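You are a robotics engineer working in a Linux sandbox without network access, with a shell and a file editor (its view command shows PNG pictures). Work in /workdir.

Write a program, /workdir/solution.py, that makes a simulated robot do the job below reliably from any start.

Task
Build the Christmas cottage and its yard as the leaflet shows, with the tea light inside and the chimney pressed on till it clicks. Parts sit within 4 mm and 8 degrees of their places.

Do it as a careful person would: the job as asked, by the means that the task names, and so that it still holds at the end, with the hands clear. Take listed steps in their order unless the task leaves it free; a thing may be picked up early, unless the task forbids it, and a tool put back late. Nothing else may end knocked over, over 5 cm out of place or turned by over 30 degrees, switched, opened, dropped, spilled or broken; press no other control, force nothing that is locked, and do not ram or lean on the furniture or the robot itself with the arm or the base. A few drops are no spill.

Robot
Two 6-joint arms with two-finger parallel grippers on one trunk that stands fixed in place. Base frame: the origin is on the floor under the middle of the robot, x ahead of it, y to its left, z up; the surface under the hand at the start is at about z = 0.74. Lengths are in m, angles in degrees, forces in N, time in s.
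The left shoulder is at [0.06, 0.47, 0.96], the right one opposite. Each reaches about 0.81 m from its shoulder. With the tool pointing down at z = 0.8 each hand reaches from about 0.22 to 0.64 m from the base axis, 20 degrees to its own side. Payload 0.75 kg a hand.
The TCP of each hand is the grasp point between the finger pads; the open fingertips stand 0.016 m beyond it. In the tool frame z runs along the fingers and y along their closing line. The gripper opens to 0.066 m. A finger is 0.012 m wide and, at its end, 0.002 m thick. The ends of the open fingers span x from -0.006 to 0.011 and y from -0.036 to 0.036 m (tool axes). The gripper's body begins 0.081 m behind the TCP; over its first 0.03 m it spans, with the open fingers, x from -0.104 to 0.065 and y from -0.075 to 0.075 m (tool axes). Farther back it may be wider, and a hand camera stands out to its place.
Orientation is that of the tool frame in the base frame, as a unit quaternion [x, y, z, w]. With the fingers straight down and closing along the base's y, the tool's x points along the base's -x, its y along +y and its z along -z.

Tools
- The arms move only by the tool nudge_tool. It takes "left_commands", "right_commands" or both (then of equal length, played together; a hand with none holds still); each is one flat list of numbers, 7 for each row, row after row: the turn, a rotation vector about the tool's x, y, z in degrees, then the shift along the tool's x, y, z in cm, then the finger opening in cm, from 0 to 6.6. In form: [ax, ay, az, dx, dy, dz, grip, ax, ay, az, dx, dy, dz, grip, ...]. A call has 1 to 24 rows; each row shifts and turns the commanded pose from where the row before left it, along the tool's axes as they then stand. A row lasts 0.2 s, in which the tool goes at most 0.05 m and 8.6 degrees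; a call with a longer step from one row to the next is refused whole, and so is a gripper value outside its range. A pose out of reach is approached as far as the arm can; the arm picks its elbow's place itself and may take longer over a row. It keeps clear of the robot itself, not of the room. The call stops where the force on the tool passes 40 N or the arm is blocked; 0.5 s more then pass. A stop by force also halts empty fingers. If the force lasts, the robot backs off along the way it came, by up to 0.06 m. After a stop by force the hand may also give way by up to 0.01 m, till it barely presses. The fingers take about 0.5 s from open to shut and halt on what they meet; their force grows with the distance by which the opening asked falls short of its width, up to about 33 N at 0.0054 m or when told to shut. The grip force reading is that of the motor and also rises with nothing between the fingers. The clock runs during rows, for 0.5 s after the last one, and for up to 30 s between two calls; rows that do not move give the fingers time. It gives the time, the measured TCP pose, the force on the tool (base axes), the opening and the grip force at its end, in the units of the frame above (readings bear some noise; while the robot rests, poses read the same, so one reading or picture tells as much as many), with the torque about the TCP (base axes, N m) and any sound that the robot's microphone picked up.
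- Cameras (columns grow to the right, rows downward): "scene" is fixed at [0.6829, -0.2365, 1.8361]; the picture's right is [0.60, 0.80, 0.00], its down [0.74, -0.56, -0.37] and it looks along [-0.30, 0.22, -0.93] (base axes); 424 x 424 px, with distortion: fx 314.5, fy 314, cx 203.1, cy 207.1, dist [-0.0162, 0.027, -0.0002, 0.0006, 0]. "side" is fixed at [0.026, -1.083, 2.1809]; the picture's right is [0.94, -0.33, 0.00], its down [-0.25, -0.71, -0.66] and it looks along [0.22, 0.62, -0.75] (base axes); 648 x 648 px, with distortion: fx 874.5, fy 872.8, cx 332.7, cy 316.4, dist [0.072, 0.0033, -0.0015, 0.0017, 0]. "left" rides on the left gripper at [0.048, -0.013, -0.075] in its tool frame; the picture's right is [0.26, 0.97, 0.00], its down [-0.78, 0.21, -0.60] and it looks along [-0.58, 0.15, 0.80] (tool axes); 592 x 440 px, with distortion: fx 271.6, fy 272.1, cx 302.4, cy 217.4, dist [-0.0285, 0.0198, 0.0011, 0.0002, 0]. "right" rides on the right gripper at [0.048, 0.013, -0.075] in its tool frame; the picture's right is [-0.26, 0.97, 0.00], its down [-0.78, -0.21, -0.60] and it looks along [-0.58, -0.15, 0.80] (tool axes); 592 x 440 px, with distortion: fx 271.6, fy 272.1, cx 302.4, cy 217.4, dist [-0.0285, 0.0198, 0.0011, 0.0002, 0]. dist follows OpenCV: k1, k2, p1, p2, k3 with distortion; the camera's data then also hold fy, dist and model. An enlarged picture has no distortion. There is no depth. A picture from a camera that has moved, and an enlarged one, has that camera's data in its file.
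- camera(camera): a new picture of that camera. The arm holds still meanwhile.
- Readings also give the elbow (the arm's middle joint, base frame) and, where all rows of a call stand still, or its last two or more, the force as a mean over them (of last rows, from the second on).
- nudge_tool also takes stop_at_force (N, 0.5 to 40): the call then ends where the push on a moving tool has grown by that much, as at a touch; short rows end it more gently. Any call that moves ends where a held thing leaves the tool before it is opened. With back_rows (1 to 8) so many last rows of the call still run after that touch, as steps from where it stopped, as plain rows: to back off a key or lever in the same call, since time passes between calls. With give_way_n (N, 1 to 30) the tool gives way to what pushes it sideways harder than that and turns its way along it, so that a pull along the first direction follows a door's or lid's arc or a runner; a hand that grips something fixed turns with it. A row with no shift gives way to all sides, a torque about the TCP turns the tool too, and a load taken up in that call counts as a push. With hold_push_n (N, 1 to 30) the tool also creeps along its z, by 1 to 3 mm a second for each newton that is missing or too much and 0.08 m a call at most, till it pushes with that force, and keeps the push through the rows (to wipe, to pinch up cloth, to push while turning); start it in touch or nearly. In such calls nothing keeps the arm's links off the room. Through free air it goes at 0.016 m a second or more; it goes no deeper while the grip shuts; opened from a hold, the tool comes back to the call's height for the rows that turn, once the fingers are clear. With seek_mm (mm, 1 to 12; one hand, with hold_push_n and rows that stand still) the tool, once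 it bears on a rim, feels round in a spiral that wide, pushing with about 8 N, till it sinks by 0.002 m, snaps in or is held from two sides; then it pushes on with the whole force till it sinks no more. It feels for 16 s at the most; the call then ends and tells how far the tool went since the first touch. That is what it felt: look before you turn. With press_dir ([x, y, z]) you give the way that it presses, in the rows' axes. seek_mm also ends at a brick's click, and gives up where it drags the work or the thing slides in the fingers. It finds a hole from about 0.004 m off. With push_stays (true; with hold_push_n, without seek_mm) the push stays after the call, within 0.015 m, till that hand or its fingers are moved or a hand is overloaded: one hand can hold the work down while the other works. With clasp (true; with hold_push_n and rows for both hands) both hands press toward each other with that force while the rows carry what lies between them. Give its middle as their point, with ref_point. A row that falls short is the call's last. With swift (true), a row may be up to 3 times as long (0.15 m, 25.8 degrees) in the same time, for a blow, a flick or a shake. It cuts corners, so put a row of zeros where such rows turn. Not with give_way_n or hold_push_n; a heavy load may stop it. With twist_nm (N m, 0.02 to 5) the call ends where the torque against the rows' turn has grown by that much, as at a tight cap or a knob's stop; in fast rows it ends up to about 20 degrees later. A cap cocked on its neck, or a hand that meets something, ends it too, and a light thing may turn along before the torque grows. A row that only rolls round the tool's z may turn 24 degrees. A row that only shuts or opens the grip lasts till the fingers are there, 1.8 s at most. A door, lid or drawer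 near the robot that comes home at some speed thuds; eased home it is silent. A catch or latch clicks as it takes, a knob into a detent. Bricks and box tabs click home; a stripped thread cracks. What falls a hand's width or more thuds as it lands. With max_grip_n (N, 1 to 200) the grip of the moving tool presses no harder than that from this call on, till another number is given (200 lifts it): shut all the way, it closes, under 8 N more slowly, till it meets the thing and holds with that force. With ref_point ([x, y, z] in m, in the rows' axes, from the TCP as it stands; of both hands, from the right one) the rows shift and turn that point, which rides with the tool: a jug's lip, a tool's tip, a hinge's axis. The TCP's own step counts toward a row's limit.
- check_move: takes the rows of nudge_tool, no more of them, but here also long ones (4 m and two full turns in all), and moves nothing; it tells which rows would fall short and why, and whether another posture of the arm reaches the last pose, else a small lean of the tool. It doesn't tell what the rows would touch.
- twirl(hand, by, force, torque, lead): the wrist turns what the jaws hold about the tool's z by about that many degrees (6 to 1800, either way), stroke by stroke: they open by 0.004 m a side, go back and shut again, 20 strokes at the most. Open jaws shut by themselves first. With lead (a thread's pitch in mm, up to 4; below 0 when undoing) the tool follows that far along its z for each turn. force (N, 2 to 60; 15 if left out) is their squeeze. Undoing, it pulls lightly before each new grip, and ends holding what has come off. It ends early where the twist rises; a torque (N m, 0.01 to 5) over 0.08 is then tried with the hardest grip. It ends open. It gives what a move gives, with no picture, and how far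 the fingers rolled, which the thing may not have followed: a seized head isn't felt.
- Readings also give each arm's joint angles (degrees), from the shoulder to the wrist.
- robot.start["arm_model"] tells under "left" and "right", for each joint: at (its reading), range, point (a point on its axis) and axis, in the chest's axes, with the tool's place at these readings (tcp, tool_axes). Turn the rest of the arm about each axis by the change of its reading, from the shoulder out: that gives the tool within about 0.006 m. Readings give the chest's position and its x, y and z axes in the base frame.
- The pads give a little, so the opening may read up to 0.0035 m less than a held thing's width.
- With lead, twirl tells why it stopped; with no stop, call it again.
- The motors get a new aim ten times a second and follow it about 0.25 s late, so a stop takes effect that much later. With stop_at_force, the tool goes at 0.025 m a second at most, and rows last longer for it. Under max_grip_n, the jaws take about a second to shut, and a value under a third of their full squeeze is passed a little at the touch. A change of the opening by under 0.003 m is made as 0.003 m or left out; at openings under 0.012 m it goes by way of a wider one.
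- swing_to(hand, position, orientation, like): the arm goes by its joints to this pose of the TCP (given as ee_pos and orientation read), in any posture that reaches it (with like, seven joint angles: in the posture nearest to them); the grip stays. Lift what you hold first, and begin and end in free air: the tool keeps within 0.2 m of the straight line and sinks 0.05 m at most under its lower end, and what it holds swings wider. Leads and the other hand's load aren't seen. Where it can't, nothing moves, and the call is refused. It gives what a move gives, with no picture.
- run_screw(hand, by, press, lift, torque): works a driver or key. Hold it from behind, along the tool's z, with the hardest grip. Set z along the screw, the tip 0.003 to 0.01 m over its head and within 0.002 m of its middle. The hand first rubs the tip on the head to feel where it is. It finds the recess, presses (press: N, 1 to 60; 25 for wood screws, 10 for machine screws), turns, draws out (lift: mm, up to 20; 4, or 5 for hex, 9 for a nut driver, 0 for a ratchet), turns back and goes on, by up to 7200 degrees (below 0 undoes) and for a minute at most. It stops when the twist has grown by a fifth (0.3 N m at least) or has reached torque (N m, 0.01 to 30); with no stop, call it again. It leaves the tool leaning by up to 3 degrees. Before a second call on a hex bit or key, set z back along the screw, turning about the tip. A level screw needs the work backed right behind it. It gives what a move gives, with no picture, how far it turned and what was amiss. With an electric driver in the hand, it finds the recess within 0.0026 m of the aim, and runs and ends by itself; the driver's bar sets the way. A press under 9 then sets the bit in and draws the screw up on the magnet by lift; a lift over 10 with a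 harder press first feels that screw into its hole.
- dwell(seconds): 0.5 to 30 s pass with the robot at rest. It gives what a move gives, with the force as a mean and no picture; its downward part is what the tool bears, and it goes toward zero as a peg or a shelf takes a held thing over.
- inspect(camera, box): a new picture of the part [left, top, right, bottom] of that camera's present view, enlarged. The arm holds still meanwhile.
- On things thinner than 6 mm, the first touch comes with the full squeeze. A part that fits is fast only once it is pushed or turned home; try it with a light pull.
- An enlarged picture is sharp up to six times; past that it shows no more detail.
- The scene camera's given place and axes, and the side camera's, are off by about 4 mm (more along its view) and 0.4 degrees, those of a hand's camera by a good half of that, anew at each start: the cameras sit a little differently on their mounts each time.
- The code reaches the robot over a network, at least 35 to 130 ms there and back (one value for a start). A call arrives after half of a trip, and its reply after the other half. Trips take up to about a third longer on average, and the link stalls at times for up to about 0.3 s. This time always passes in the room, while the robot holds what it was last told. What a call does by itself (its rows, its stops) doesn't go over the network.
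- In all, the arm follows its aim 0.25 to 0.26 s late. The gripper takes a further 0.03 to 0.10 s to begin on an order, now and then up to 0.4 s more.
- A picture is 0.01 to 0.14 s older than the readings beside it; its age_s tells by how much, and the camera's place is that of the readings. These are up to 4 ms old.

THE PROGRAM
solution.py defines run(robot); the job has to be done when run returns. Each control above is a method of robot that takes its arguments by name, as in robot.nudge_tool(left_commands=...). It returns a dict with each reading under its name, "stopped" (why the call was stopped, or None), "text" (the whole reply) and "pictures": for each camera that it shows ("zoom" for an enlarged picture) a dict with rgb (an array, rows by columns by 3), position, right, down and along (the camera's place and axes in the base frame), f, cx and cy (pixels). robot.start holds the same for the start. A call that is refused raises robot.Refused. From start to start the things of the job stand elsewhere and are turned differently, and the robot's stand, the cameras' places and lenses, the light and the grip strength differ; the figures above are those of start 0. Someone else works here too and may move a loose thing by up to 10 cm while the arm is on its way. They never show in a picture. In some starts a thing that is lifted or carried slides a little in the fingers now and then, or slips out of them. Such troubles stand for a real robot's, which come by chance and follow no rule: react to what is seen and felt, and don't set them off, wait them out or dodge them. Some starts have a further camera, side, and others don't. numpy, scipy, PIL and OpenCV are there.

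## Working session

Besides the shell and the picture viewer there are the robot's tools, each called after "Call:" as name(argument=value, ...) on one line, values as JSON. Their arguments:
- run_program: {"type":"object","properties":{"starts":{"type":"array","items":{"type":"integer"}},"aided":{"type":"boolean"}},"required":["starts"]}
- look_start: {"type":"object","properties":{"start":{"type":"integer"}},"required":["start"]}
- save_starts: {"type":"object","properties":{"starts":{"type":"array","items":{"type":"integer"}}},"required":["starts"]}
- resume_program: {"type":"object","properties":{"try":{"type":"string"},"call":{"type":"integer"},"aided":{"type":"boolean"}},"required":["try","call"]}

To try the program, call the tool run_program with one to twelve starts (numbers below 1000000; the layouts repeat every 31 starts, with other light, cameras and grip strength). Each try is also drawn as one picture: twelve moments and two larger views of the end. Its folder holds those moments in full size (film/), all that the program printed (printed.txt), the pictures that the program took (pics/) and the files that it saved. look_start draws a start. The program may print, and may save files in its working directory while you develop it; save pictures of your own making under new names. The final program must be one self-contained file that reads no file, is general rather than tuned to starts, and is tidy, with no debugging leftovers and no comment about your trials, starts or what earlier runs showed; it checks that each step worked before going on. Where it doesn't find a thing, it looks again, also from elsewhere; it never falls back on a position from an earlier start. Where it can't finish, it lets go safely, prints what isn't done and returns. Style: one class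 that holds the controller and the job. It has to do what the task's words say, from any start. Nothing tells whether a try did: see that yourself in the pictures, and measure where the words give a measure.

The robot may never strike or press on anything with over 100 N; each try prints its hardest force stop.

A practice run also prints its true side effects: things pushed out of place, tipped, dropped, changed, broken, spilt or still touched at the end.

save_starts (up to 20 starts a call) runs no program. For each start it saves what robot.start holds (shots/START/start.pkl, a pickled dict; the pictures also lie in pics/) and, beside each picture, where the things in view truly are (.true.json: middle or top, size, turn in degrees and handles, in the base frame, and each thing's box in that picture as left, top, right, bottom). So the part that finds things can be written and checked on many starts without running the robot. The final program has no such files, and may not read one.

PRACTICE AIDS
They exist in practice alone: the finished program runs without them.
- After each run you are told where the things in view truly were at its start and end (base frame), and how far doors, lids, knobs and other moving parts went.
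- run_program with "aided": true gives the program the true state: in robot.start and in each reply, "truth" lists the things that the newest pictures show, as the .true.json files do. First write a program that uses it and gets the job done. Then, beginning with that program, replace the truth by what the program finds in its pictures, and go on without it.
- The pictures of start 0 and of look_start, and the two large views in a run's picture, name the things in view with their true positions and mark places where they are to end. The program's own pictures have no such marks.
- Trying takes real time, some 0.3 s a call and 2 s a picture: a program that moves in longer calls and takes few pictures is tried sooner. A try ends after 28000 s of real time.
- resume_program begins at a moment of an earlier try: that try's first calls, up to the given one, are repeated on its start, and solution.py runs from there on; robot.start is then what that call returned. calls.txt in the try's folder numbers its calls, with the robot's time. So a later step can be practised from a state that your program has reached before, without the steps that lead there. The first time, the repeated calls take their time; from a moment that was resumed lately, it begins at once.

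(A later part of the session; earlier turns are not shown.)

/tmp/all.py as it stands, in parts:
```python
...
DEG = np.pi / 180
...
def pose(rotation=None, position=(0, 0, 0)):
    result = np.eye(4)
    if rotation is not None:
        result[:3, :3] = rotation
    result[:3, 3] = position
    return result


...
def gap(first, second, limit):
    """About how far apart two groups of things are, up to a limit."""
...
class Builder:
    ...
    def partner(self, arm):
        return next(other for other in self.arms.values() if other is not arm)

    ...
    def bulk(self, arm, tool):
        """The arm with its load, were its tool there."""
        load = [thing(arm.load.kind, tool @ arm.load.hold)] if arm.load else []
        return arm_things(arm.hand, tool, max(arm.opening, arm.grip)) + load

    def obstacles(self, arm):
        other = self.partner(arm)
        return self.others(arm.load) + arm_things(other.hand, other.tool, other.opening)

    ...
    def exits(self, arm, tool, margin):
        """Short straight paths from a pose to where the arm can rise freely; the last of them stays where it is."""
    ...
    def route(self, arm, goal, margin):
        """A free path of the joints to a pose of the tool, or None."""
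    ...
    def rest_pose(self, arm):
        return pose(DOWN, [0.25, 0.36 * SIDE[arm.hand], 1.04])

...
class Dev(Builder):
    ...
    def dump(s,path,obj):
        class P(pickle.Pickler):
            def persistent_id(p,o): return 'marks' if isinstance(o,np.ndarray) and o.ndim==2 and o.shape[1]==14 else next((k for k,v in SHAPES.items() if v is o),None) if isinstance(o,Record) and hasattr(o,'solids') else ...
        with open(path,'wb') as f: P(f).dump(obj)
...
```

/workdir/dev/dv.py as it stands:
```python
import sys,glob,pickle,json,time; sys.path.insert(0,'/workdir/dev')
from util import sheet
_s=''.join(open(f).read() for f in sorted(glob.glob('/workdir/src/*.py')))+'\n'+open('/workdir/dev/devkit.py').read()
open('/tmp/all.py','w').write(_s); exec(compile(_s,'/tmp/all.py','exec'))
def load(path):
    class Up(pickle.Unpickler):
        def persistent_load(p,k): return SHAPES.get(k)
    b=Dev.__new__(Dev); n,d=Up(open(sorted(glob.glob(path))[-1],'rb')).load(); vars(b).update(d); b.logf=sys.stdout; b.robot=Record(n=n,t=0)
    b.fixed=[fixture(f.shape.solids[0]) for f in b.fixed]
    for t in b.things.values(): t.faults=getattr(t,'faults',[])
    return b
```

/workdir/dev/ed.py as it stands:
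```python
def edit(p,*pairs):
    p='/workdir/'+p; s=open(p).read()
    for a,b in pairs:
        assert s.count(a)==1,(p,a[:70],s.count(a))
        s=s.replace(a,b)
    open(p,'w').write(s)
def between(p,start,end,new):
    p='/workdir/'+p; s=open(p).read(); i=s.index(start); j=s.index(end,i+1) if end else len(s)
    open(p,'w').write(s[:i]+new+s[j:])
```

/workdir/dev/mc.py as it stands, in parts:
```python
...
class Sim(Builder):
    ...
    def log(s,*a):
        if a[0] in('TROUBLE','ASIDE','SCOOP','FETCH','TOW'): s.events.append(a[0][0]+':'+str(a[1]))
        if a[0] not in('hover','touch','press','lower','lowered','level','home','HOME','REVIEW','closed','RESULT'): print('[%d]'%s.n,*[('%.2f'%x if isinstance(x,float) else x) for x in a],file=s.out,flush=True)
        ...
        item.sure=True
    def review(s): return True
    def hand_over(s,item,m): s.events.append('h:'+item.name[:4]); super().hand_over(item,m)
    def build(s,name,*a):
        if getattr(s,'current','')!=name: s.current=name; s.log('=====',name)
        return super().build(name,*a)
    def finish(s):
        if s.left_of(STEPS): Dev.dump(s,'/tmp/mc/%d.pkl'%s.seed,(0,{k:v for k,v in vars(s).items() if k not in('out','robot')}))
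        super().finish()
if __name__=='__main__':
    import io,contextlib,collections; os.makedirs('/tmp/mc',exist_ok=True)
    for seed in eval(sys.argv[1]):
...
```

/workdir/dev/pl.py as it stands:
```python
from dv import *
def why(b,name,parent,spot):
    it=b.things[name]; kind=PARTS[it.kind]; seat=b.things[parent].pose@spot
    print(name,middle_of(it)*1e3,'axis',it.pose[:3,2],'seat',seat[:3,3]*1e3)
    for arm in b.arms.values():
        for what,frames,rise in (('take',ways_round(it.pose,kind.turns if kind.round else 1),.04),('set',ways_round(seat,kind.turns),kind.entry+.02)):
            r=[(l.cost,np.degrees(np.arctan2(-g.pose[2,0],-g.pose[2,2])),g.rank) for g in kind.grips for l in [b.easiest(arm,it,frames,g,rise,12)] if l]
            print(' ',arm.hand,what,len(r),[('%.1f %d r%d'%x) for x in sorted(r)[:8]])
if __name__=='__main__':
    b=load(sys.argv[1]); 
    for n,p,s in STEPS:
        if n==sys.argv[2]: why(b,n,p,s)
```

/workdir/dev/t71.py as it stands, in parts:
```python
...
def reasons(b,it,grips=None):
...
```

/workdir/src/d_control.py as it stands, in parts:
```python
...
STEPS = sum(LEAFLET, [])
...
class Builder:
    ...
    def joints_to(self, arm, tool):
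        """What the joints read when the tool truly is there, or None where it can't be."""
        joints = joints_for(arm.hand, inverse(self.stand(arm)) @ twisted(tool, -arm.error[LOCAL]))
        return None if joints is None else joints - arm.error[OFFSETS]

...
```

```bash
cd /workdir && python - <<'E'
import sys; sys.path.insert(0,'dev')
from ed import *
edit('dev/mc.py',("    def review(s): return True\n",'''    def review(s): return True
    def keep(s,tag):
        s.kept=getattr(s,'kept',0)+1; Dev.dump(s,'/tmp/mc/%d_%d.pkl'%(s.seed,s.kept),(0,{k:v for k,v in vars(s).items() if k not in('out','robot')})); s.log('kept',s.kept,tag)
        if s.kept>5: raise RuntimeError('many')
    def travel(s,arm,goal,alone=False,room=()):
        try: super().travel(arm,goal,alone,room)
        except Trouble:
            s.lastgoal=(arm.hand,goal,alone); who=sys._getframe(1).f_code.co_name; s.events.append('way:'+who); s.keep('way '+who); raise
    def make_room(s,item,seat): s.keep('room '+item.name); super().make_room(item,seat)
'''))
E
cd dev; export OMP_NUM_THREADS=1 OPENBLAS_NUM_THREADS=1; nohup nice python mc.py "range(112,170)" > /tmp/mc_a.txt 2>&1 &
cd /workdir/dev; export OMP_NUM_THREADS=1 OPENBLAS_NUM_THREADS=1; timeout 570 python mc.py "[110,100]"; sed -n '/===== pink/,$p' /tmp/mc/110.txt | head -12 | cut -c1-150; cat > t75.py <<'E'
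from t71 import *
from pl import why
b=load('/tmp/mc/%s.pkl'%sys.argv[1])
if len(sys.argv)>2:
    st=next(s for s in STEPS if s[0]==sys.argv[2]); why(b,*st); it=b.things[st[0]]
    if len(sys.argv)>3: it.pose=b.things[st[1]].pose@st[2]
    reasons(b,it)
else:
    hand,goal,alone=b.lastgoal; arm=b.arms[hand]; O=b.obstacles(arm)
    near=lambda t:'%.0f %s-%s'%min((gap([p],[o],.05)*1e3,p.name,o.name) for o in O for p in b.bulk(arm,t))
    print(hand,alone,'from',arm.tool[:3,3],arm.tool[:3,2],arm.joints/DEG,near(arm.tool),'\n to',goal[:3,3],goal[:3,2],b.joints_to(arm,goal)/DEG,near(goal),'\n other',b.partner(arm).tool[:3,3],b.partner(arm).tool[:3,2])
    for m in (.025,.012,.005): print(m,bool(b.route(arm,b.rest_pose(arm),m)),len(list(b.exits(arm,arm.tool,m))),len(list(b.exits(arm,goal,m))))
E
python t75.py 110_1 "pink tree" seat; python t75.py 100_1
```

```text
110 FAIL pink tree 393s n=449 A:pink tree*5; h:red ; way:hand_over; EXC
100 ok 58s n=513 h:chim; h:pink; h:red 
[355] ===== pink tree
[355] PLAN pink tree 23.3s none
[355] kept 1 room pink tree
[355] PLAN pink tree 23.1s none
[355] ASIDE pink tree
[355] PLAN pink tree 0.1s start right 135/r3 0.57 end right 135/r3 0.14  = 2.1
[363] PLAN pink tree 0.0s start right 135/r3 0.00 end right 135/r3 0.14  = 1.5
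[372] PLAN pink tree 36.2s none
[372] kept 2 room pink tree
[372] PLAN pink tree 35.0s none
[372] ASIDE pink tree
[372] PLAN pink tree 0.2s start right 105/r0 0.02 end right 105/r0 0.00  = 0.7
pink tree [ 663.41 -145.08  752.46] axis [ 0.96  0.04 -0.28] seat [397.36 -59.33 760.  ]
  left take 0 []
  left set 0 []
  right take 7 ['0.6 135 r3', '0.9 -135 r3', '1.5 150 r3', '1.7 -135 r0', '2.1 -119 r3', '2.3 135 r0', '2.3 119 r3']
  right set 23 ['0.0 10 r2', '0.1 -20 r2', '0.1 20 r2', '0.1 -10 r2', '0.1 -29 r2', '0.2 29 r2', '0.4 0 r2', '0.5 29 r1']
    r t-10 r1 down10 roll0 strain 0.0+0.0 far 17 roof near 7.0 base
    r t-10 r2 down10 roll0 strain 0.0+0.0 far 20 roof near 7.0 base
    r t-10 r2 down10 roll0 strain 0.0+0.0 far 21 roof near 7.0 base
    r t-10 r2 down10 roll0 strain 0.0+0.0 far 22 roof near 7.0 base
    r t-10 r2 down10 roll0 strain 0.0+0.0 far 23 roof near 7.0 base
    r t-10 r2 down10 roll0 strain 0.0+0.0 far 23 roof near 7.0 base
    r t-10 r2 down10 roll0 strain 0.0+0.0 far 23 roof near 7.0 base
    r t-10 r2 down10 roll0 strain 0.0+0.0 far 24 roof near 7.0 base
    r t-10 r2 down10 roll0 strain 0.0+0.0 far 26 roof near 7.0 base
    r t-10 r2 down10 roll0 strain 0.0+0.1 far 21 roof near 7.0 baseTraceback (most recent call last):
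  File "/workdir/dev/t75.py", line 3, in <module>
    b=load('/tmp/mc/%s.pkl'%sys.argv[1])
  File "/workdir/dev/dv.py", line 8, in load
    b=Dev.__new__(Dev); n,d=Up(open(sorted(glob.glob(path))[-1],'rb')).load(); vars(b).update(d); b.logf=sys.stdout; b.robot=Record(n=n,t=0)
                                    ~~~~~~~~~~~~~~~~~~~~~~~^^^^
IndexError: list index out of range
```

```bash
cd /workdir && cat /tmp/mc_a.txt | tail -70; ps aux | grep -c "mc.py"; wc -l src/*.py; cat dev/build.py
```

```text
112 FAIL chimney 72s n=327 T:left; F:gable 2; F:roof; A:chimney*5; T:no grip gets hold of the chimney*5; EXC
113 ok 87s n=538 h:gree; h:red ; h:fenc
114 ok 58s n=527 h:chim; h:gree; h:pink
115 ok 66s n=521 h:chim; h:gree
116 FAIL tea light 62s n=168 T:left; h:post*2; A:tea light*5; T:no grip gets hold of the tea light*5; EXC
2
   143 src/a_geom.py
   255 src/b_shapes.py
   343 src/c_vision.py
   475 src/d_control.py
   311 src/e_plan.py
   278 src/f_find.py
   290 src/g_handle.py
   325 src/h_job.py
  2420 total
import sys,glob
src=''.join(open(f).read() for f in sorted(glob.glob('/workdir/src/*.py')))
if len(sys.argv)>1: src+='\n'+open('/workdir/dev/devkit.py').read()+'\n'+open('/workdir/dev/'+sys.argv[1]+'.py').read()
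open('/workdir/solution.py','w').write(src.rstrip()+'\n')
compile(src,'solution.py','exec')
```

```bash
cd /workdir && cat src/d_control.py
```

```text
# ---------------------------------------------------------------- the controller and the job

SAG = np.array([[0, 1.45, 0.45, 0, 0.1, 0], [0, 2, 1, 0, 0, 0]]) * DEG                  # at half a metre's reach, and per metre
PLAY = np.array([[0.16, 1.25, 0.4, 0.04, 0.15, 0.12], [0, 1.5, 0.3, 0, 0, 0]]) * DEG  # half the dead band, likewise
BREAKAWAY = np.array([0.15, 0.1, 0.3, 0.3, 0.4, 0.3]) * DEG                           # the step that takes up all the play
SCATTER = np.array([0.05, 0.17, 0.3, 0.1, 0.18, 0.1]) * DEG                           # of the lag, from move to move
STIFFNESS = np.array([43, 265, 227, 10, 37, 10])                                      # N m per radian
OFFSETS, STAND, LOCAL, MOUNT = (slice(start, start + 6) for start in range(0, 24, 6))
LOCAL_SPREAD = spread_of(1.0, 0.22)
ARM_SPREAD = linalg.block_diag(np.diag((np.array([1, 1, 1, 3, 2.5, 3]) * DEG) ** 2),
                               spread_of(5, 0.4), LOCAL_SPREAD, spread_of(2.5, 0.25))
ARM_DOUBT = 0.02 * ARM_SPREAD * (np.arange(24) < MOUNT.start)
SEATED = spread_of((0.6, 0.6, 0.3), (0.7, 0.7, 1.5))
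ROUGHLY = spread_of((12, 12, 0.4), (0.05, 0.05, 4))
WIDE, FULL_SQUEEZE = 0.066, 200
TABLE_TOP = 0.74
FINEST = 0.28 * MM                                            # the size of a pixel past which enlarging is of no use
PADS = np.array([3, 0, 8]) * MM                               # the middle of the pads, in the tool frame
TABLE_GRID = np.stack(np.meshgrid(np.arange(0.1, 1.0, 0.005), np.arange(-0.9, 0.9, 0.005), [TABLE_TOP]), -1)[:, :, 0]
OUTLOOKS = [(0.45, 0.28, 0.42, 55, 12), (0.38, 0.16, 0.32, 70, 40), (0.57, 0.2, 0.34, 58, 30),  # x, y, distance, angles
            (0.38, 0.45, 0.33, 70, 0), (0.62, 0.42, 0.35, 58, 0)]
BENCH = fixture(box("hand", (-300, 165), (-620, 620), (790, 836), False))             # on which the arms stand
NOWHERE = flat(0, 0, -5000)
HANDOVER_COST, STOPOVER_COST, MAKESHIFT_COST = 5, 5, 5
FLAT_FOOTED = ("tea light", "chimney", "roof")
PANELS = ("gable", "window wall", "door wall")
TRIES = 5
TOW_FORCE = 9
ATTITUDES = Rotation.from_quat(np.random.default_rng(0).normal(size=(3000, 4))).as_matrix()


def grip_pose(point, depth, spin, tilt):
    """The tool's pose with a point that far from its fingertips. A positive tilt lowers the hand's camera."""
    rotation = turn(Z * spin * DEG) @ turn(-Y * tilt * DEG) @ DOWN
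    return pose(rotation, point - rotation @ [PADS[0], 0, 0.017 - depth])


def swivelled(tool, angles):
    """The tool's pose turned about its pads, by a rotation vector in its own axes and in degrees."""
    return tool @ pose(turn(angles * DEG), PADS) @ pose(None, -PADS)


def eye_pose(arm, target, distance, elevation, azimuth):
    """The tool's pose from which its camera sees a target past the fingers."""
    sight = turn(Z * azimuth * DEG) @ turn(Y * elevation * DEG) @ X
    rotation = turn(Z * (azimuth - 15 * SIDE[arm.hand]) * DEG) @ turn(Y * (elevation - 68) * DEG) @ DOWN
    return pose(rotation, target - sight * distance - rotation @ arm.lens[:3, 3])


def part(kind, entry, holds, turns, spins=(0, 180), play=8, gentle=None, ends=()):
    """How a kind of part is handled, from millimetres and degrees.

    entry: how far over its seat it begins to go in; holds: where it may be taken, each as x, z, its width there,
    the distance from the fingertips and a cost; turns: in how many ways round it fits; spins: from which
    sides it can be taken; play: the room that is left to each open finger; gentle: by their numbers, the squeeze
    for holds that are frail, or on a cone that would be squeezed out; ends: holds from its top to its foot, for
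    when it lies, each as z, its length there and the distance from the fingertips.
    """
    tilts = [sign * tilt for tilt in (10, 20, 30, 45, 60, 75, 90, 105, 120, 135, 150) for sign in (1, -1)] + [0]
    ways = [(grip_pose(np.array([x, 0, z]) * MM, depth * MM, spin, tilt), width, cost + ((tilt - 15) / 35) ** 2, rank)
            for rank, (x, z, width, depth, cost) in enumerate(holds) for spin in ((0,) if turns > 4 else spins) for tilt in tilts]
    ways += [(pose(turn(X * side * DEG), Z * z * MM) @ grip_pose(Z * abs(tilt) / 14 * MM, depth * MM, spin, tilt), width, 5, len(holds))
             for z, width, depth in ends for spin in (0, 180)
             for side, tilt in ([(90, 0)] if turns > 4 else product((90, -90), (0, 20, -20, 40, -40)))]
    grips = [Record(pose=tool, width=width * MM, opening=min((width + 2 * play) * MM, WIDE), cost=cost, rank=rank,
                    squeeze=(gentle or {}).get(rank, FULL_SQUEEZE), lean=0)
             for tool, width, cost, rank in ways if gap(fingers(tool, (width + 4) * MM), [thing(kind, np.eye(4))], MM) > 0]
    return Record(kind=kind, entry=entry * MM, grips=sorted(grips, key=lambda grip: grip.cost), turns=turns, round=turns > 4)


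def altered(record, **changes):
    return Record(**{**vars(record), **changes})


PARTS = {handling.kind: handling for handling in (
    part("post", 15, [(0, 58, 18, 13, 0), (0, 25, 18, 3, 1)], 1, spins=(0, 90, 180, 270)),
    part("gable", 70, [(0, 88, 4, 13, 0), (-20, 68, 4, 9, 1), (20, 68, 4, 9, 1)], 2),
    part("window wall", 70, [(0, 60, 4, 13, 0), (-30, 62, 4, 9, 1), (30, 62, 4, 9, 1)], 2),
    part("door wall", 70, [(0, 63, 4, 13, 0), (-30, 62, 4, 9, 1), (30, 62, 4, 9, 1)], 2),
    part("roof", 12, [(0, 55, 14, 6, 0), (-35, 55, 14, 6, 1), (35, 55, 14, 6, 1)], 2),
    part("fence", 12, [(0, 23, 6, 13, 0), (-28, 25, 9, 9, 1), (28, 25, 9, 9, 1)], 2, ends=[(18, 32, 2)]),
    part("tea light", 5, [(0, 13.5, 38, 5, 0), (0, 9, 38, 9, 1)], 24, play=7, gentle={0: 12, 1: 12}),
    part("chimney", 12, [(0, 28.5, 21, 7, 0), (0, 13, 17, 5, 1), (0, 6, 17, 5, 1)], 24, ends=[(15.5, 31, 4)]),
    part("green tree", 12, [(0, 20, 41, 7, 0), (0, 64, 25, 9, 0), (0, 88, 15, 8, 1.5), (0, 4, 22, 6, 2)], 24,
         play=9, gentle={1: 10, 2: 10}),
    part("red tree", 12, [(0, 20, 37, 7, 0), (0, 52, 25, 9, 0), (0, 71, 15, 8, 1.5), (0, 4, 22, 6, 2)], 24,
         play=9, gentle={1: 8, 2: 8}),
    part("pink tree", 12, [(0, 20, 33, 7, 0), (0, 40, 25, 9, 0), (0, 58, 14, 6, 5), (0, 4, 22, 6, 2)], 24,
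         play=9, gentle={1: 5, 2: 5}),
    part("snowman", 12, [(0, 39, 23, 10, 0), (0, 15, 32, 8, 1), (0, 52, 22, 8, 1)], 24),
    part("lamp", 12, [(0, 76, 19, 11, 0), (0, 7, 15, 5, 1), (0, 38, 5.4, 9, 1)], 24))}
BOARDS = ("base", "board", "rack")
STOCK = {
    "rack": [*[(f"post {index + 1}", "post", (x, -110)) for index, x in enumerate((98, 32, -34, -100))],
             ("gable 1", "gable", (-85, 10)), ("gable 2", "gable", (-85, 85)),
             ("door wall", "door wall", (-65, -50)), ("window wall", "window wall", (65, -50))],
    "board": [("snowman", "snowman", BOARD_HOLES["snowman"]), ("lamp", "lamp", BOARD_HOLES["lamp"]),
              ("fence 1", "fence", (75, -50)), ("fence 2", "fence", (75, -105))],
}
LOOSE = ("roof", "green tree", "pink tree", "red tree", "tea light", "chimney")
LEAFLET = [                                                   # picture by picture: each part, on what it goes, and where
    [(f"post {index + 1}", "base", flat(x, y, 0, 90 * index)) for index, (x, y) in enumerate(SOCKETS)],
    [("tea light", "base", flat(0, 35))],
    [("gable 1", "base", flat(53, 35, 0, 90)), ("gable 2", "base", flat(-53, 35, 0, 90))],
    [("window wall", "base", flat(0, 72))],
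    [("door wall", "base", flat(0, -2))],
    [("roof", "base", flat(0, 35, 62))],
    [("chimney", "roof", flat(0, 0, 60.5))],
    [(name, "base", flat(*YARD_HOLES[name])) for name in ("green tree", "pink tree", "red tree")],
    [(name, "base", flat(*YARD_HOLES[name])) for name in ("snowman", "lamp")],
    [("fence 1", "base", flat(-58, -86)), ("fence 2", "base", flat(58, -86))],
]
STEPS = sum(LEAFLET, [])


def stances(kind):
    """The ways in which a thing may rest: rotations, and for each how deep it sits in a hole."""
    if kind in BOARDS + ("roof",):
        ways = [(yaw, tilt, 0, 0) for yaw in range(0, 360, 10) for tilt in ((0, 12) if kind == "roof" else (0,))]
    else:
        spins, sink = ((0,) if PARTS[kind].round else (0, 90, 180, 270)), -SHAPES[kind].skin[:, 2].min()
        ways = [(yaw, tilt, spin, 0) for yaw in range(0, 360, 20) for tilt in (45, 90, 104, 135) for spin in spins]
        ways += [(yaw, tilt, 0, depth) for yaw in range(0, 360, 360 if PARTS[kind].round else 15)
                 for tilt, depth in ((0, 0), (0, sink), (180, 0))]
    ways = np.array(ways, float)
    return Rotation.from_euler("ZXZ", ways[:, :3], degrees=True).as_matrix(), ways[:, 3]


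def ways_round(frame, turns):
    """The poses that a part with that much symmetry can't be told from; a round one's first has its y axis level."""
    start = np.arctan2(frame[2, 1], frame[2, 0]) / DEG if turns > 4 else 0
    return [frame @ flat(0, 0, 0, start + 360 * index / turns) for index in range(turns)]


def tipping(first, second):
    """The twist from one pose to another, apart from any turn about their z axes."""
    return np.r_[second[:3, 3] - first[:3, 3], turn_of(tip_over(first[:3, 2], second[:3, 2]))]


def difference(kind, first, second):
    """The twist from one pose of a thing to another, apart from what its symmetry hides."""
    if kind in PARTS and PARTS[kind].round:
        return tipping(first, second)
    return min((twist_between(frame, second) for frame in ways_round(first, PARTS[kind].turns if kind in PARTS else 1)), key=norm)


def backed(tool, distance):
    return shifted(tool, -distance * tool[:3, 2])


def on_edge(item, rotation):
    """The pose of a thing that is turned like this and just touches the plane z = 0."""
    return pose(rotation, -Z * (item.shape.skin @ rotation[2]).min())


class Trouble(Exception):
    """A step did not work."""


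class Builder:
    """Keeps one joint estimate of the arms' errors and of all things' poses, and builds the kit by it."""

    def __init__(self, robot):
        self.robot, self.spread, self.things, self.fixed, self.arms = robot, np.zeros((0, 0)), {}, [], {}
        self.moment, self.clicked, self.rack_home = 0, False, None
        for hand in SIDE:
            self.arms[hand] = Record(hand=hand, slot=self.allot(ARM_SPREAD), error=np.zeros(24), joints=None, grip=WIDE, load=None)
        self.scene = Record(slot=self.allot(spread_of(6, 0.4)), error=np.zeros(6))
        self.read(robot.start)
        for hand, arm in self.arms.items():
            self.restart(arm)
            arm.lens = inverse(tool_at(hand, arm.joints)) @ view_of(robot.start["pictures"][hand]).pose

    # ------------------------------------------------------------ the estimate

    def allot(self, spread):
        start = len(self.spread)
        self.spread = linalg.block_diag(self.spread, spread)
        return slice(start, len(self.spread))

    def add(self, name, kind, frame, spread, parent=None):
        item = self.things[name] = thing(kind, frame, name)
        item.slot, item.holder, item.sure, item.done, item.faults = self.allot(spread), None, parent is not None, False, []
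        self.put(item, frame, spread, parent)
        return item

    def rebind(self, item, slopes, spread):
        """From now on the item's error is these slopes times the other errors, plus one of its own."""
        rows = slopes @ self.spread
        self.spread[item.slot], self.spread[:, item.slot] = rows, rows.T
        self.spread[item.slot, item.slot] = rows @ slopes.T + spread

    def put(self, item, frame, spread, parent=None):
        """Notes that the item stands there, as far as its parent stands where it is thought to."""
        self.rebind(item, self.slopes(parent, frame[:3, 3]), spread)
        item.pose, item.parent = frame, parent

    def loosen(self, item, spread):
        """Allows for a move of the item, and with it of all that stands on it."""
        slopes = np.zeros((len(self.spread), 6))
        for other in self.things.values():
            carrier = other
            while carrier and carrier is not item:
                carrier = carrier.parent
            if carrier:
                slopes[other.slot] = lever(other.pose[:3, 3] - item.pose[:3, 3])
        self.spread += slopes @ spread @ slopes.T

    def slopes(self, body, point):
        """How the errors move a thing, an arm's tool or nothing, as a twist at that point."""
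        result = np.zeros((6, len(self.spread)))
        if body is None:
            return result
        if hasattr(body, "hand"):
            _, points, axes = chain(body.hand, body.joints + body.error[OFFSETS])
            result[:, body.slot.start:body.slot.start + 18] = np.c_[
                np.c_[np.cross(axes, point - points), axes].T, lever(point - points[0]), lever(point - body.tool[:3, 3])]
            return result
        result = self.slopes(body.holder, point)
        if body.slot:
            result[:, body.slot] = lever(point - body.pose[:3, 3]) @ both(body.holder.tool[:3, :3] if body.holder else np.eye(3))
        return result

    def camera_slopes(self, shot, point):
        result = self.slopes(shot.arm, point)
        reach = lever(point - shot.views[0].pose[:3, 3])
        if shot.arm:
            result[:, shot.arm.slot.stop - 6:shot.arm.slot.stop] = reach @ both(shot.arm.tool[:3, :3])
        else:
            result[:, self.scene.slot] = reach
        return result

    def correct(self, slopes, expected, change, left):
        """Takes in a measurement: it changed something that had covariance `expected`, and `left` remains."""
        gain = self.spread @ slopes.T @ np.linalg.inv(expected)
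        self.spread -= gain @ (expected - left) @ gain.T
        self.spread = (self.spread + self.spread.T) / 2
        change = gain @ change
        for body in [*self.arms.values(), self.scene]:
            body.error = body.error + change[body.slot]
        for item in self.things.values():
            if not item.holder:
                item.pose = twisted(item.pose, change[item.slot])
            elif PARTS[item.kind].round or item.kind == "post":   # the flat pads tell a post's turn better than pictures do
                item.hold = twisted(item.hold, tipping(item.hold, twisted(item.hold, change[item.slot])))
            else:
                item.hold = twisted(item.hold, change[item.slot])
        self.refresh()

    def stand(self, arm):
        foot = pose(None, shoulder(arm.hand))
        return twisted(foot, arm.error[STAND]) @ inverse(foot)

    def true_tool(self, arm, joints):
        return twisted(self.stand(arm) @ tool_at(arm.hand, joints + arm.error[OFFSETS]), arm.error[LOCAL])

    def joints_to(self, arm, tool):
        """What the joints read when the tool truly is there, or None where it can't be."""
        joints = joints_for(arm.hand, inverse(self.stand(arm)) @ twisted(tool, -arm.error[LOCAL]))
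        return None if joints is None else joints - arm.error[OFFSETS]

    def refresh(self):
        for arm in self.arms.values():
            arm.tool = self.true_tool(arm, arm.joints)
            if arm.load:
                arm.load.pose = arm.tool @ arm.load.hold

    def note_joints(self, arm, reading):
        """Takes in a pose reading. What was known of the arm's local error fades as it moves on."""
        joints = joints_for(arm.hand, reading)
        if arm.joints is not None:
            keep = np.exp(-norm(joints - arm.joints) / 0.8)
            local = slice(arm.slot.start + LOCAL.start, arm.slot.start + LOCAL.stop)
            arm.error[LOCAL] *= keep
            self.spread[local] *= keep
            self.spread[:, local] *= keep
            self.spread[local, local] += (1 - keep ** 2) * LOCAL_SPREAD
        arm.joints = joints

    def read(self, reply):
        for hand, arm in self.arms.items():
            self.note_joints(arm, pose(Rotation.from_quat(reply[hand + "_orientation"]).as_matrix(), reply[hand + "_ee_pos"]))
            arm.opening = reply[hand + "_opening"]
        self.moment += 1
        self.clicked |= any(sound in reply["text"] for sound in ("snap", "click"))
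        self.refresh()
        return reply

    # ------------------------------------------------------------ looking

    def shoot(self, camera, box=None):
        reply = self.robot.inspect(camera=camera, box=box) if box else self.robot.camera(camera=camera)
        view = view_of(reply["pictures"]["zoom" if box else camera])
        shot = Record(camera=camera, arm=self.arms.get(camera), views=[view], given=view.pose, moment=self.moment)
        if shot.arm:
            self.note_joints(shot.arm, view.pose @ inverse(shot.arm.lens))
            self.refresh()
        return self.aimed(shot)

    def aimed(self, shot):
        """Gives the shot's views the camera's pose and the hands' poses as they are now thought to have been."""
        for view in shot.views:
            if not shot.arm:
                view.pose = twisted(shot.given, self.scene.error)
            if shot.moment == self.moment:
                view.hands = [piece for arm in self.arms.values() for piece in (
                    fingers(arm.tool, arm.opening) if arm is shot.arm else arm_things(arm.hand, arm.tool, arm.opening))]
                if shot.arm:
                    view.pose = shot.arm.tool @ twisted(shot.arm.lens, shot.arm.error[MOUNT])
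        return shot

    def enlarge(self, shot, points):
        """Adds an enlarged picture of those points to the shot."""
        view = shot.views[0]
        pixels = np.clip(project(view, points), 0, view.size - 1)
        finest = FINEST * view.focal[0] / norm(points.mean(0) - view.pose[:3, 3])
        size = view.size * np.clip(((np.ptp(pixels, axis=0) + 24) / view.size).max(), np.clip(finest, 1 / 6, 1), 1)
        corner = np.clip((pixels.min(0) + pixels.max(0) - size) / 2, 0, view.size - size)
        shot.views += self.shoot(shot.camera, [int(edge) for edge in (*corner, *(corner + size))]).views
        return self.aimed(shot)

    def others(self, *spared):
        """The room and all things but these."""
        return [item for item in [*self.things.values(), *self.fixed] if not any(item is other for other in spared)]

    def fit(self, shot, targets, others=None):
        """Finds the edges of some things in the shot, near where they are expected."""
        others, views = others or self.others(*targets), self.aimed(shot).views
        slopes = np.vstack([self.slopes(item, item.pose[:3, 3]) - self.camera_slopes(shot, item.pose[:3, 3])
                            for item in targets])
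        expected = slopes @ self.spread @ slopes.T + np.kron(np.eye(len(targets)), spread_of(0.15, 0.1))
        start = search(views[0], others, targets, expected)
        start = align(views[:1], others, targets, expected, start, (7, 4)).change
        result = align(views, others, targets, expected, start, (5, 2.5) if len(views) > 1 else (2.5,))
        return altered(result, slopes=slopes, expected=expected, share=(result.found + 4) / (result.seen + 4),
                       overall=(result.found.sum() + 15) / (result.seen.sum() + 20))

    def refit(self, shot, targets, result):
        """After a poor fit: tries with more doubt, and keeps that doubt if it gives a good one.

        Where two boards are amiss alike, the arm is to blame.
        """
        boards = sum(seen > 30 for item, seen in zip(targets, result.seen) if item.kind in BOARDS)
        for blame in (False, True)[:2 if shot.arm and boards > 1 else 1]:
            spread = self.spread.copy()
            self.doubt()
            if blame:
                self.spread[shot.arm.slot, shot.arm.slot] += 15 * ARM_DOUBT
            wider = self.fit(shot, targets)
            if wider.overall > max(result.overall + 0.1, 0.8):
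                return wider
            self.spread = spread
        return result

    def observe(self, shot, targets, others=None):
        """Corrects the estimate by the things that show where expected; gives the share of their edges that is found.

        For an arm that is still little known, only a clear fit counts.
        """
        result, turns = self.fit(shot, targets, others), self.slopes(shot.arm, 0 * Z)[3:]
        least = 0.78 if self.fixed and np.trace(turns @ self.spread @ turns.T) > (1.5 * DEG) ** 2 else 0
        if self.fixed and result.overall < 0.75:
            result = self.refit(shot, targets, result)
        shares, whole = {}, result.seen.sum()
        while True:
            shares.update({item.name: share for item, share, seen in zip(targets, result.share, result.seen) if seen >= 12})
            amiss = result.share < 0.48
            if not amiss.any() and result.found.sum() >= max(15, 0.35 * whole) and result.overall > least:
                self.correct(result.slopes, result.expected, result.change, result.spread)
                self.aimed(shot)
                return shares
            targets = [item for item, bad, seen in zip(targets, amiss, result.seen) if amiss.any() and seen and not bad]
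            if not targets:
                return dict.fromkeys(shares, 0)
            result = self.fit(shot, targets, others)

    def observe_all(self, shots, targets=None):
        """Observes some things, or all whose poses are known, in each shot; gives each one's best share."""
        found = [self.observe(shot, targets or [item for item in self.things.values() if item.sure]) for shot in shots]
        return {name: max(shares.get(name, 0) for shares in found) for name in set().union(*found)}

    def calibrate(self, arm):
        """Finds how the hand's camera sits, from the open fingertips in its picture."""
        shot = self.shoot(arm.hand)
        shot.moment, shot.views[0].hands = None, []
        tips = [thing(kind, arm.tool @ pose(None, side * Y * arm.opening / 2))
                for kind, side in (("fingertip", 1), ("other fingertip", -1))]
        for tip in tips:
            tip.holder, tip.slot = arm, None
        self.observe(shot, tips, [thing("backdrop", arm.tool)])

    # ------------------------------------------------------------ moving

    def send(self, arm, aims, rest=0, **options):
        """Plays one row for each of these joint aims, then some that stand still."""
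        rows = []
        for joints in aims:
            step = inverse(arm.command) @ tool_at(arm.hand, joints)
            rows.append(np.round(np.r_[turn_of(step[:3, :3]) / DEG, step[:3, 3] * 100], 2))
            arm.command, arm.aim = arm.command @ pose(turn(rows[-1][:3] * DEG), rows[-1][3:] / 100), joints
        rows = [[*map(float, row), round(arm.grip * 100, 2)] for row in rows + [np.zeros(6)] * rest]
        for start in range(0, len(rows), 24):
            reply = self.read(self.robot.nudge_tool(**{arm.hand + "_commands": sum(rows[start:start + 24], [])}, **options))
            if reply["stopped"]:
                self.restart(arm)
                break
        for other in self.arms.values():
            if other.load and other.opening < 1 * MM:
                item = self.unload(other, spread_of(20, 20))
                item.faults.append(item.grip.rank)
                item.sure, item.pose = False, pose(item.pose[:3, :3], [*item.pose[:2, 3], TABLE_TOP])
                raise Trouble(f"the {item.name} slipped out of the fingers")
        return reply

    def unload(self, arm, spread, parent=None):
        item = arm.load
        item.holder = arm.load = None
        self.put(item, item.pose, spread, parent)
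        return item

    def restart(self, arm):
        """At the start and after a stop, the robot's command is about where the tool is."""
        arm.aim, arm.command = arm.joints, tool_at(arm.hand, arm.joints)
        arm.bias, arm.doubt, arm.synced = np.zeros(6), np.full(6, DEG ** 2), False

    def swing(self, arm, goal):
        """Takes the arm through free air to a pose, after which the robot's command is exactly known."""
        joints = joints_for(arm.hand, goal)
        self.read(self.robot.swing_to(hand=arm.hand, position=goal[:3, 3].tolist(), like=np.insert(joints / DEG, 2, 0).tolist(),
                                      orientation=Rotation.from_matrix(goal[:3, :3]).as_quat().tolist()))
        arm.aim, arm.command, arm.bias, arm.synced = joints, goal, np.zeros(6), True

    def follow(self, arm, path, pace=0.035, rest=1, free=True, **options):
        """Takes the joints' readings along a path, making up for their sag and play; in free air it learns the rest."""
        aims, aim, last, first = [], arm.aim, arm.joints, arm.joints
        for joints in path:
            reach = [1, norm((chain(arm.hand, joints)[1][4] - shoulder(arm.hand))[:2]) - 0.5]
            way = np.clip((joints - last) / BREAKAWAY, -1, 1)
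            goal = joints - arm.bias - reach @ SAG + way * (reach @ PLAY)
            step = twist_between(tool_at(arm.hand, aim), tool_at(arm.hand, goal))
            count = int(max(norm(step[:3]) / pace, norm(step[3:]) / (7 * DEG), norm(goal - aim) / (12 * DEG))) + 1
            aims += [aim + (goal - aim) * (index + 1) / count for index in range(count)]
            aim, last = goal, joints
        reply = self.send(arm, aims, rest, **options)
        if free and not reply["stopped"]:
            arm.doubt += (0.2 * SCATTER) ** 2 + 4 * SCATTER ** 2 * min(norm(last - first), 1)
            gain = arm.doubt / (arm.doubt + SCATTER ** 2 + ((1 - np.abs(way)) * (reach @ PLAY)) ** 2)
            arm.bias, arm.doubt = arm.bias + gain * (arm.joints - last), arm.doubt * (1 - gain)
        return reply

    def line(self, arm, start, goal, pace=0.03):
        """The joints' readings along a straight line of the tool."""
        step = twist_between(start, goal)
        count = int(max(norm(step[:3]) / pace, norm(step[3:]) / (6.5 * DEG))) + 1
        path = [self.joints_to(arm, between(start, goal, (index + 1) / count)) for index in range(count)]
        if any(joints is None for joints in path):
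            raise Trouble("a place is out of reach")
        return path

    def move(self, arm, goal, pace=0.03, **options):
        return self.follow(arm, self.line(arm, arm.tool, goal, pace), pace * 1.15, **options)

    def press(self, arm, start, force, shift):
        """Bears down with about that force more than at the aim `start` with a shift, and with none sideways."""
        tool, points, axes = chain(arm.hand, arm.joints)
        start = start + np.linalg.solve(np.c_[np.cross(axes, tool[:3, 3] - points), axes].T, np.r_[shift, 0 * Z])
        goal = start - force * np.cross(axes, carry(tool, PADS) - points)[:, 2] / STIFFNESS
        count = int(norm(twist_between(arm.command, tool_at(arm.hand, goal))[:3]) / 0.005) + 1
        return self.send(arm, [arm.aim + (goal - arm.aim) * (index + 1) / count for index in range(count)], 1)

    def set_grip(self, arm, opening, **options):
        arm.grip = float(np.clip(opening, 0, WIDE))
        return self.send(arm, [], 3, **options)
```

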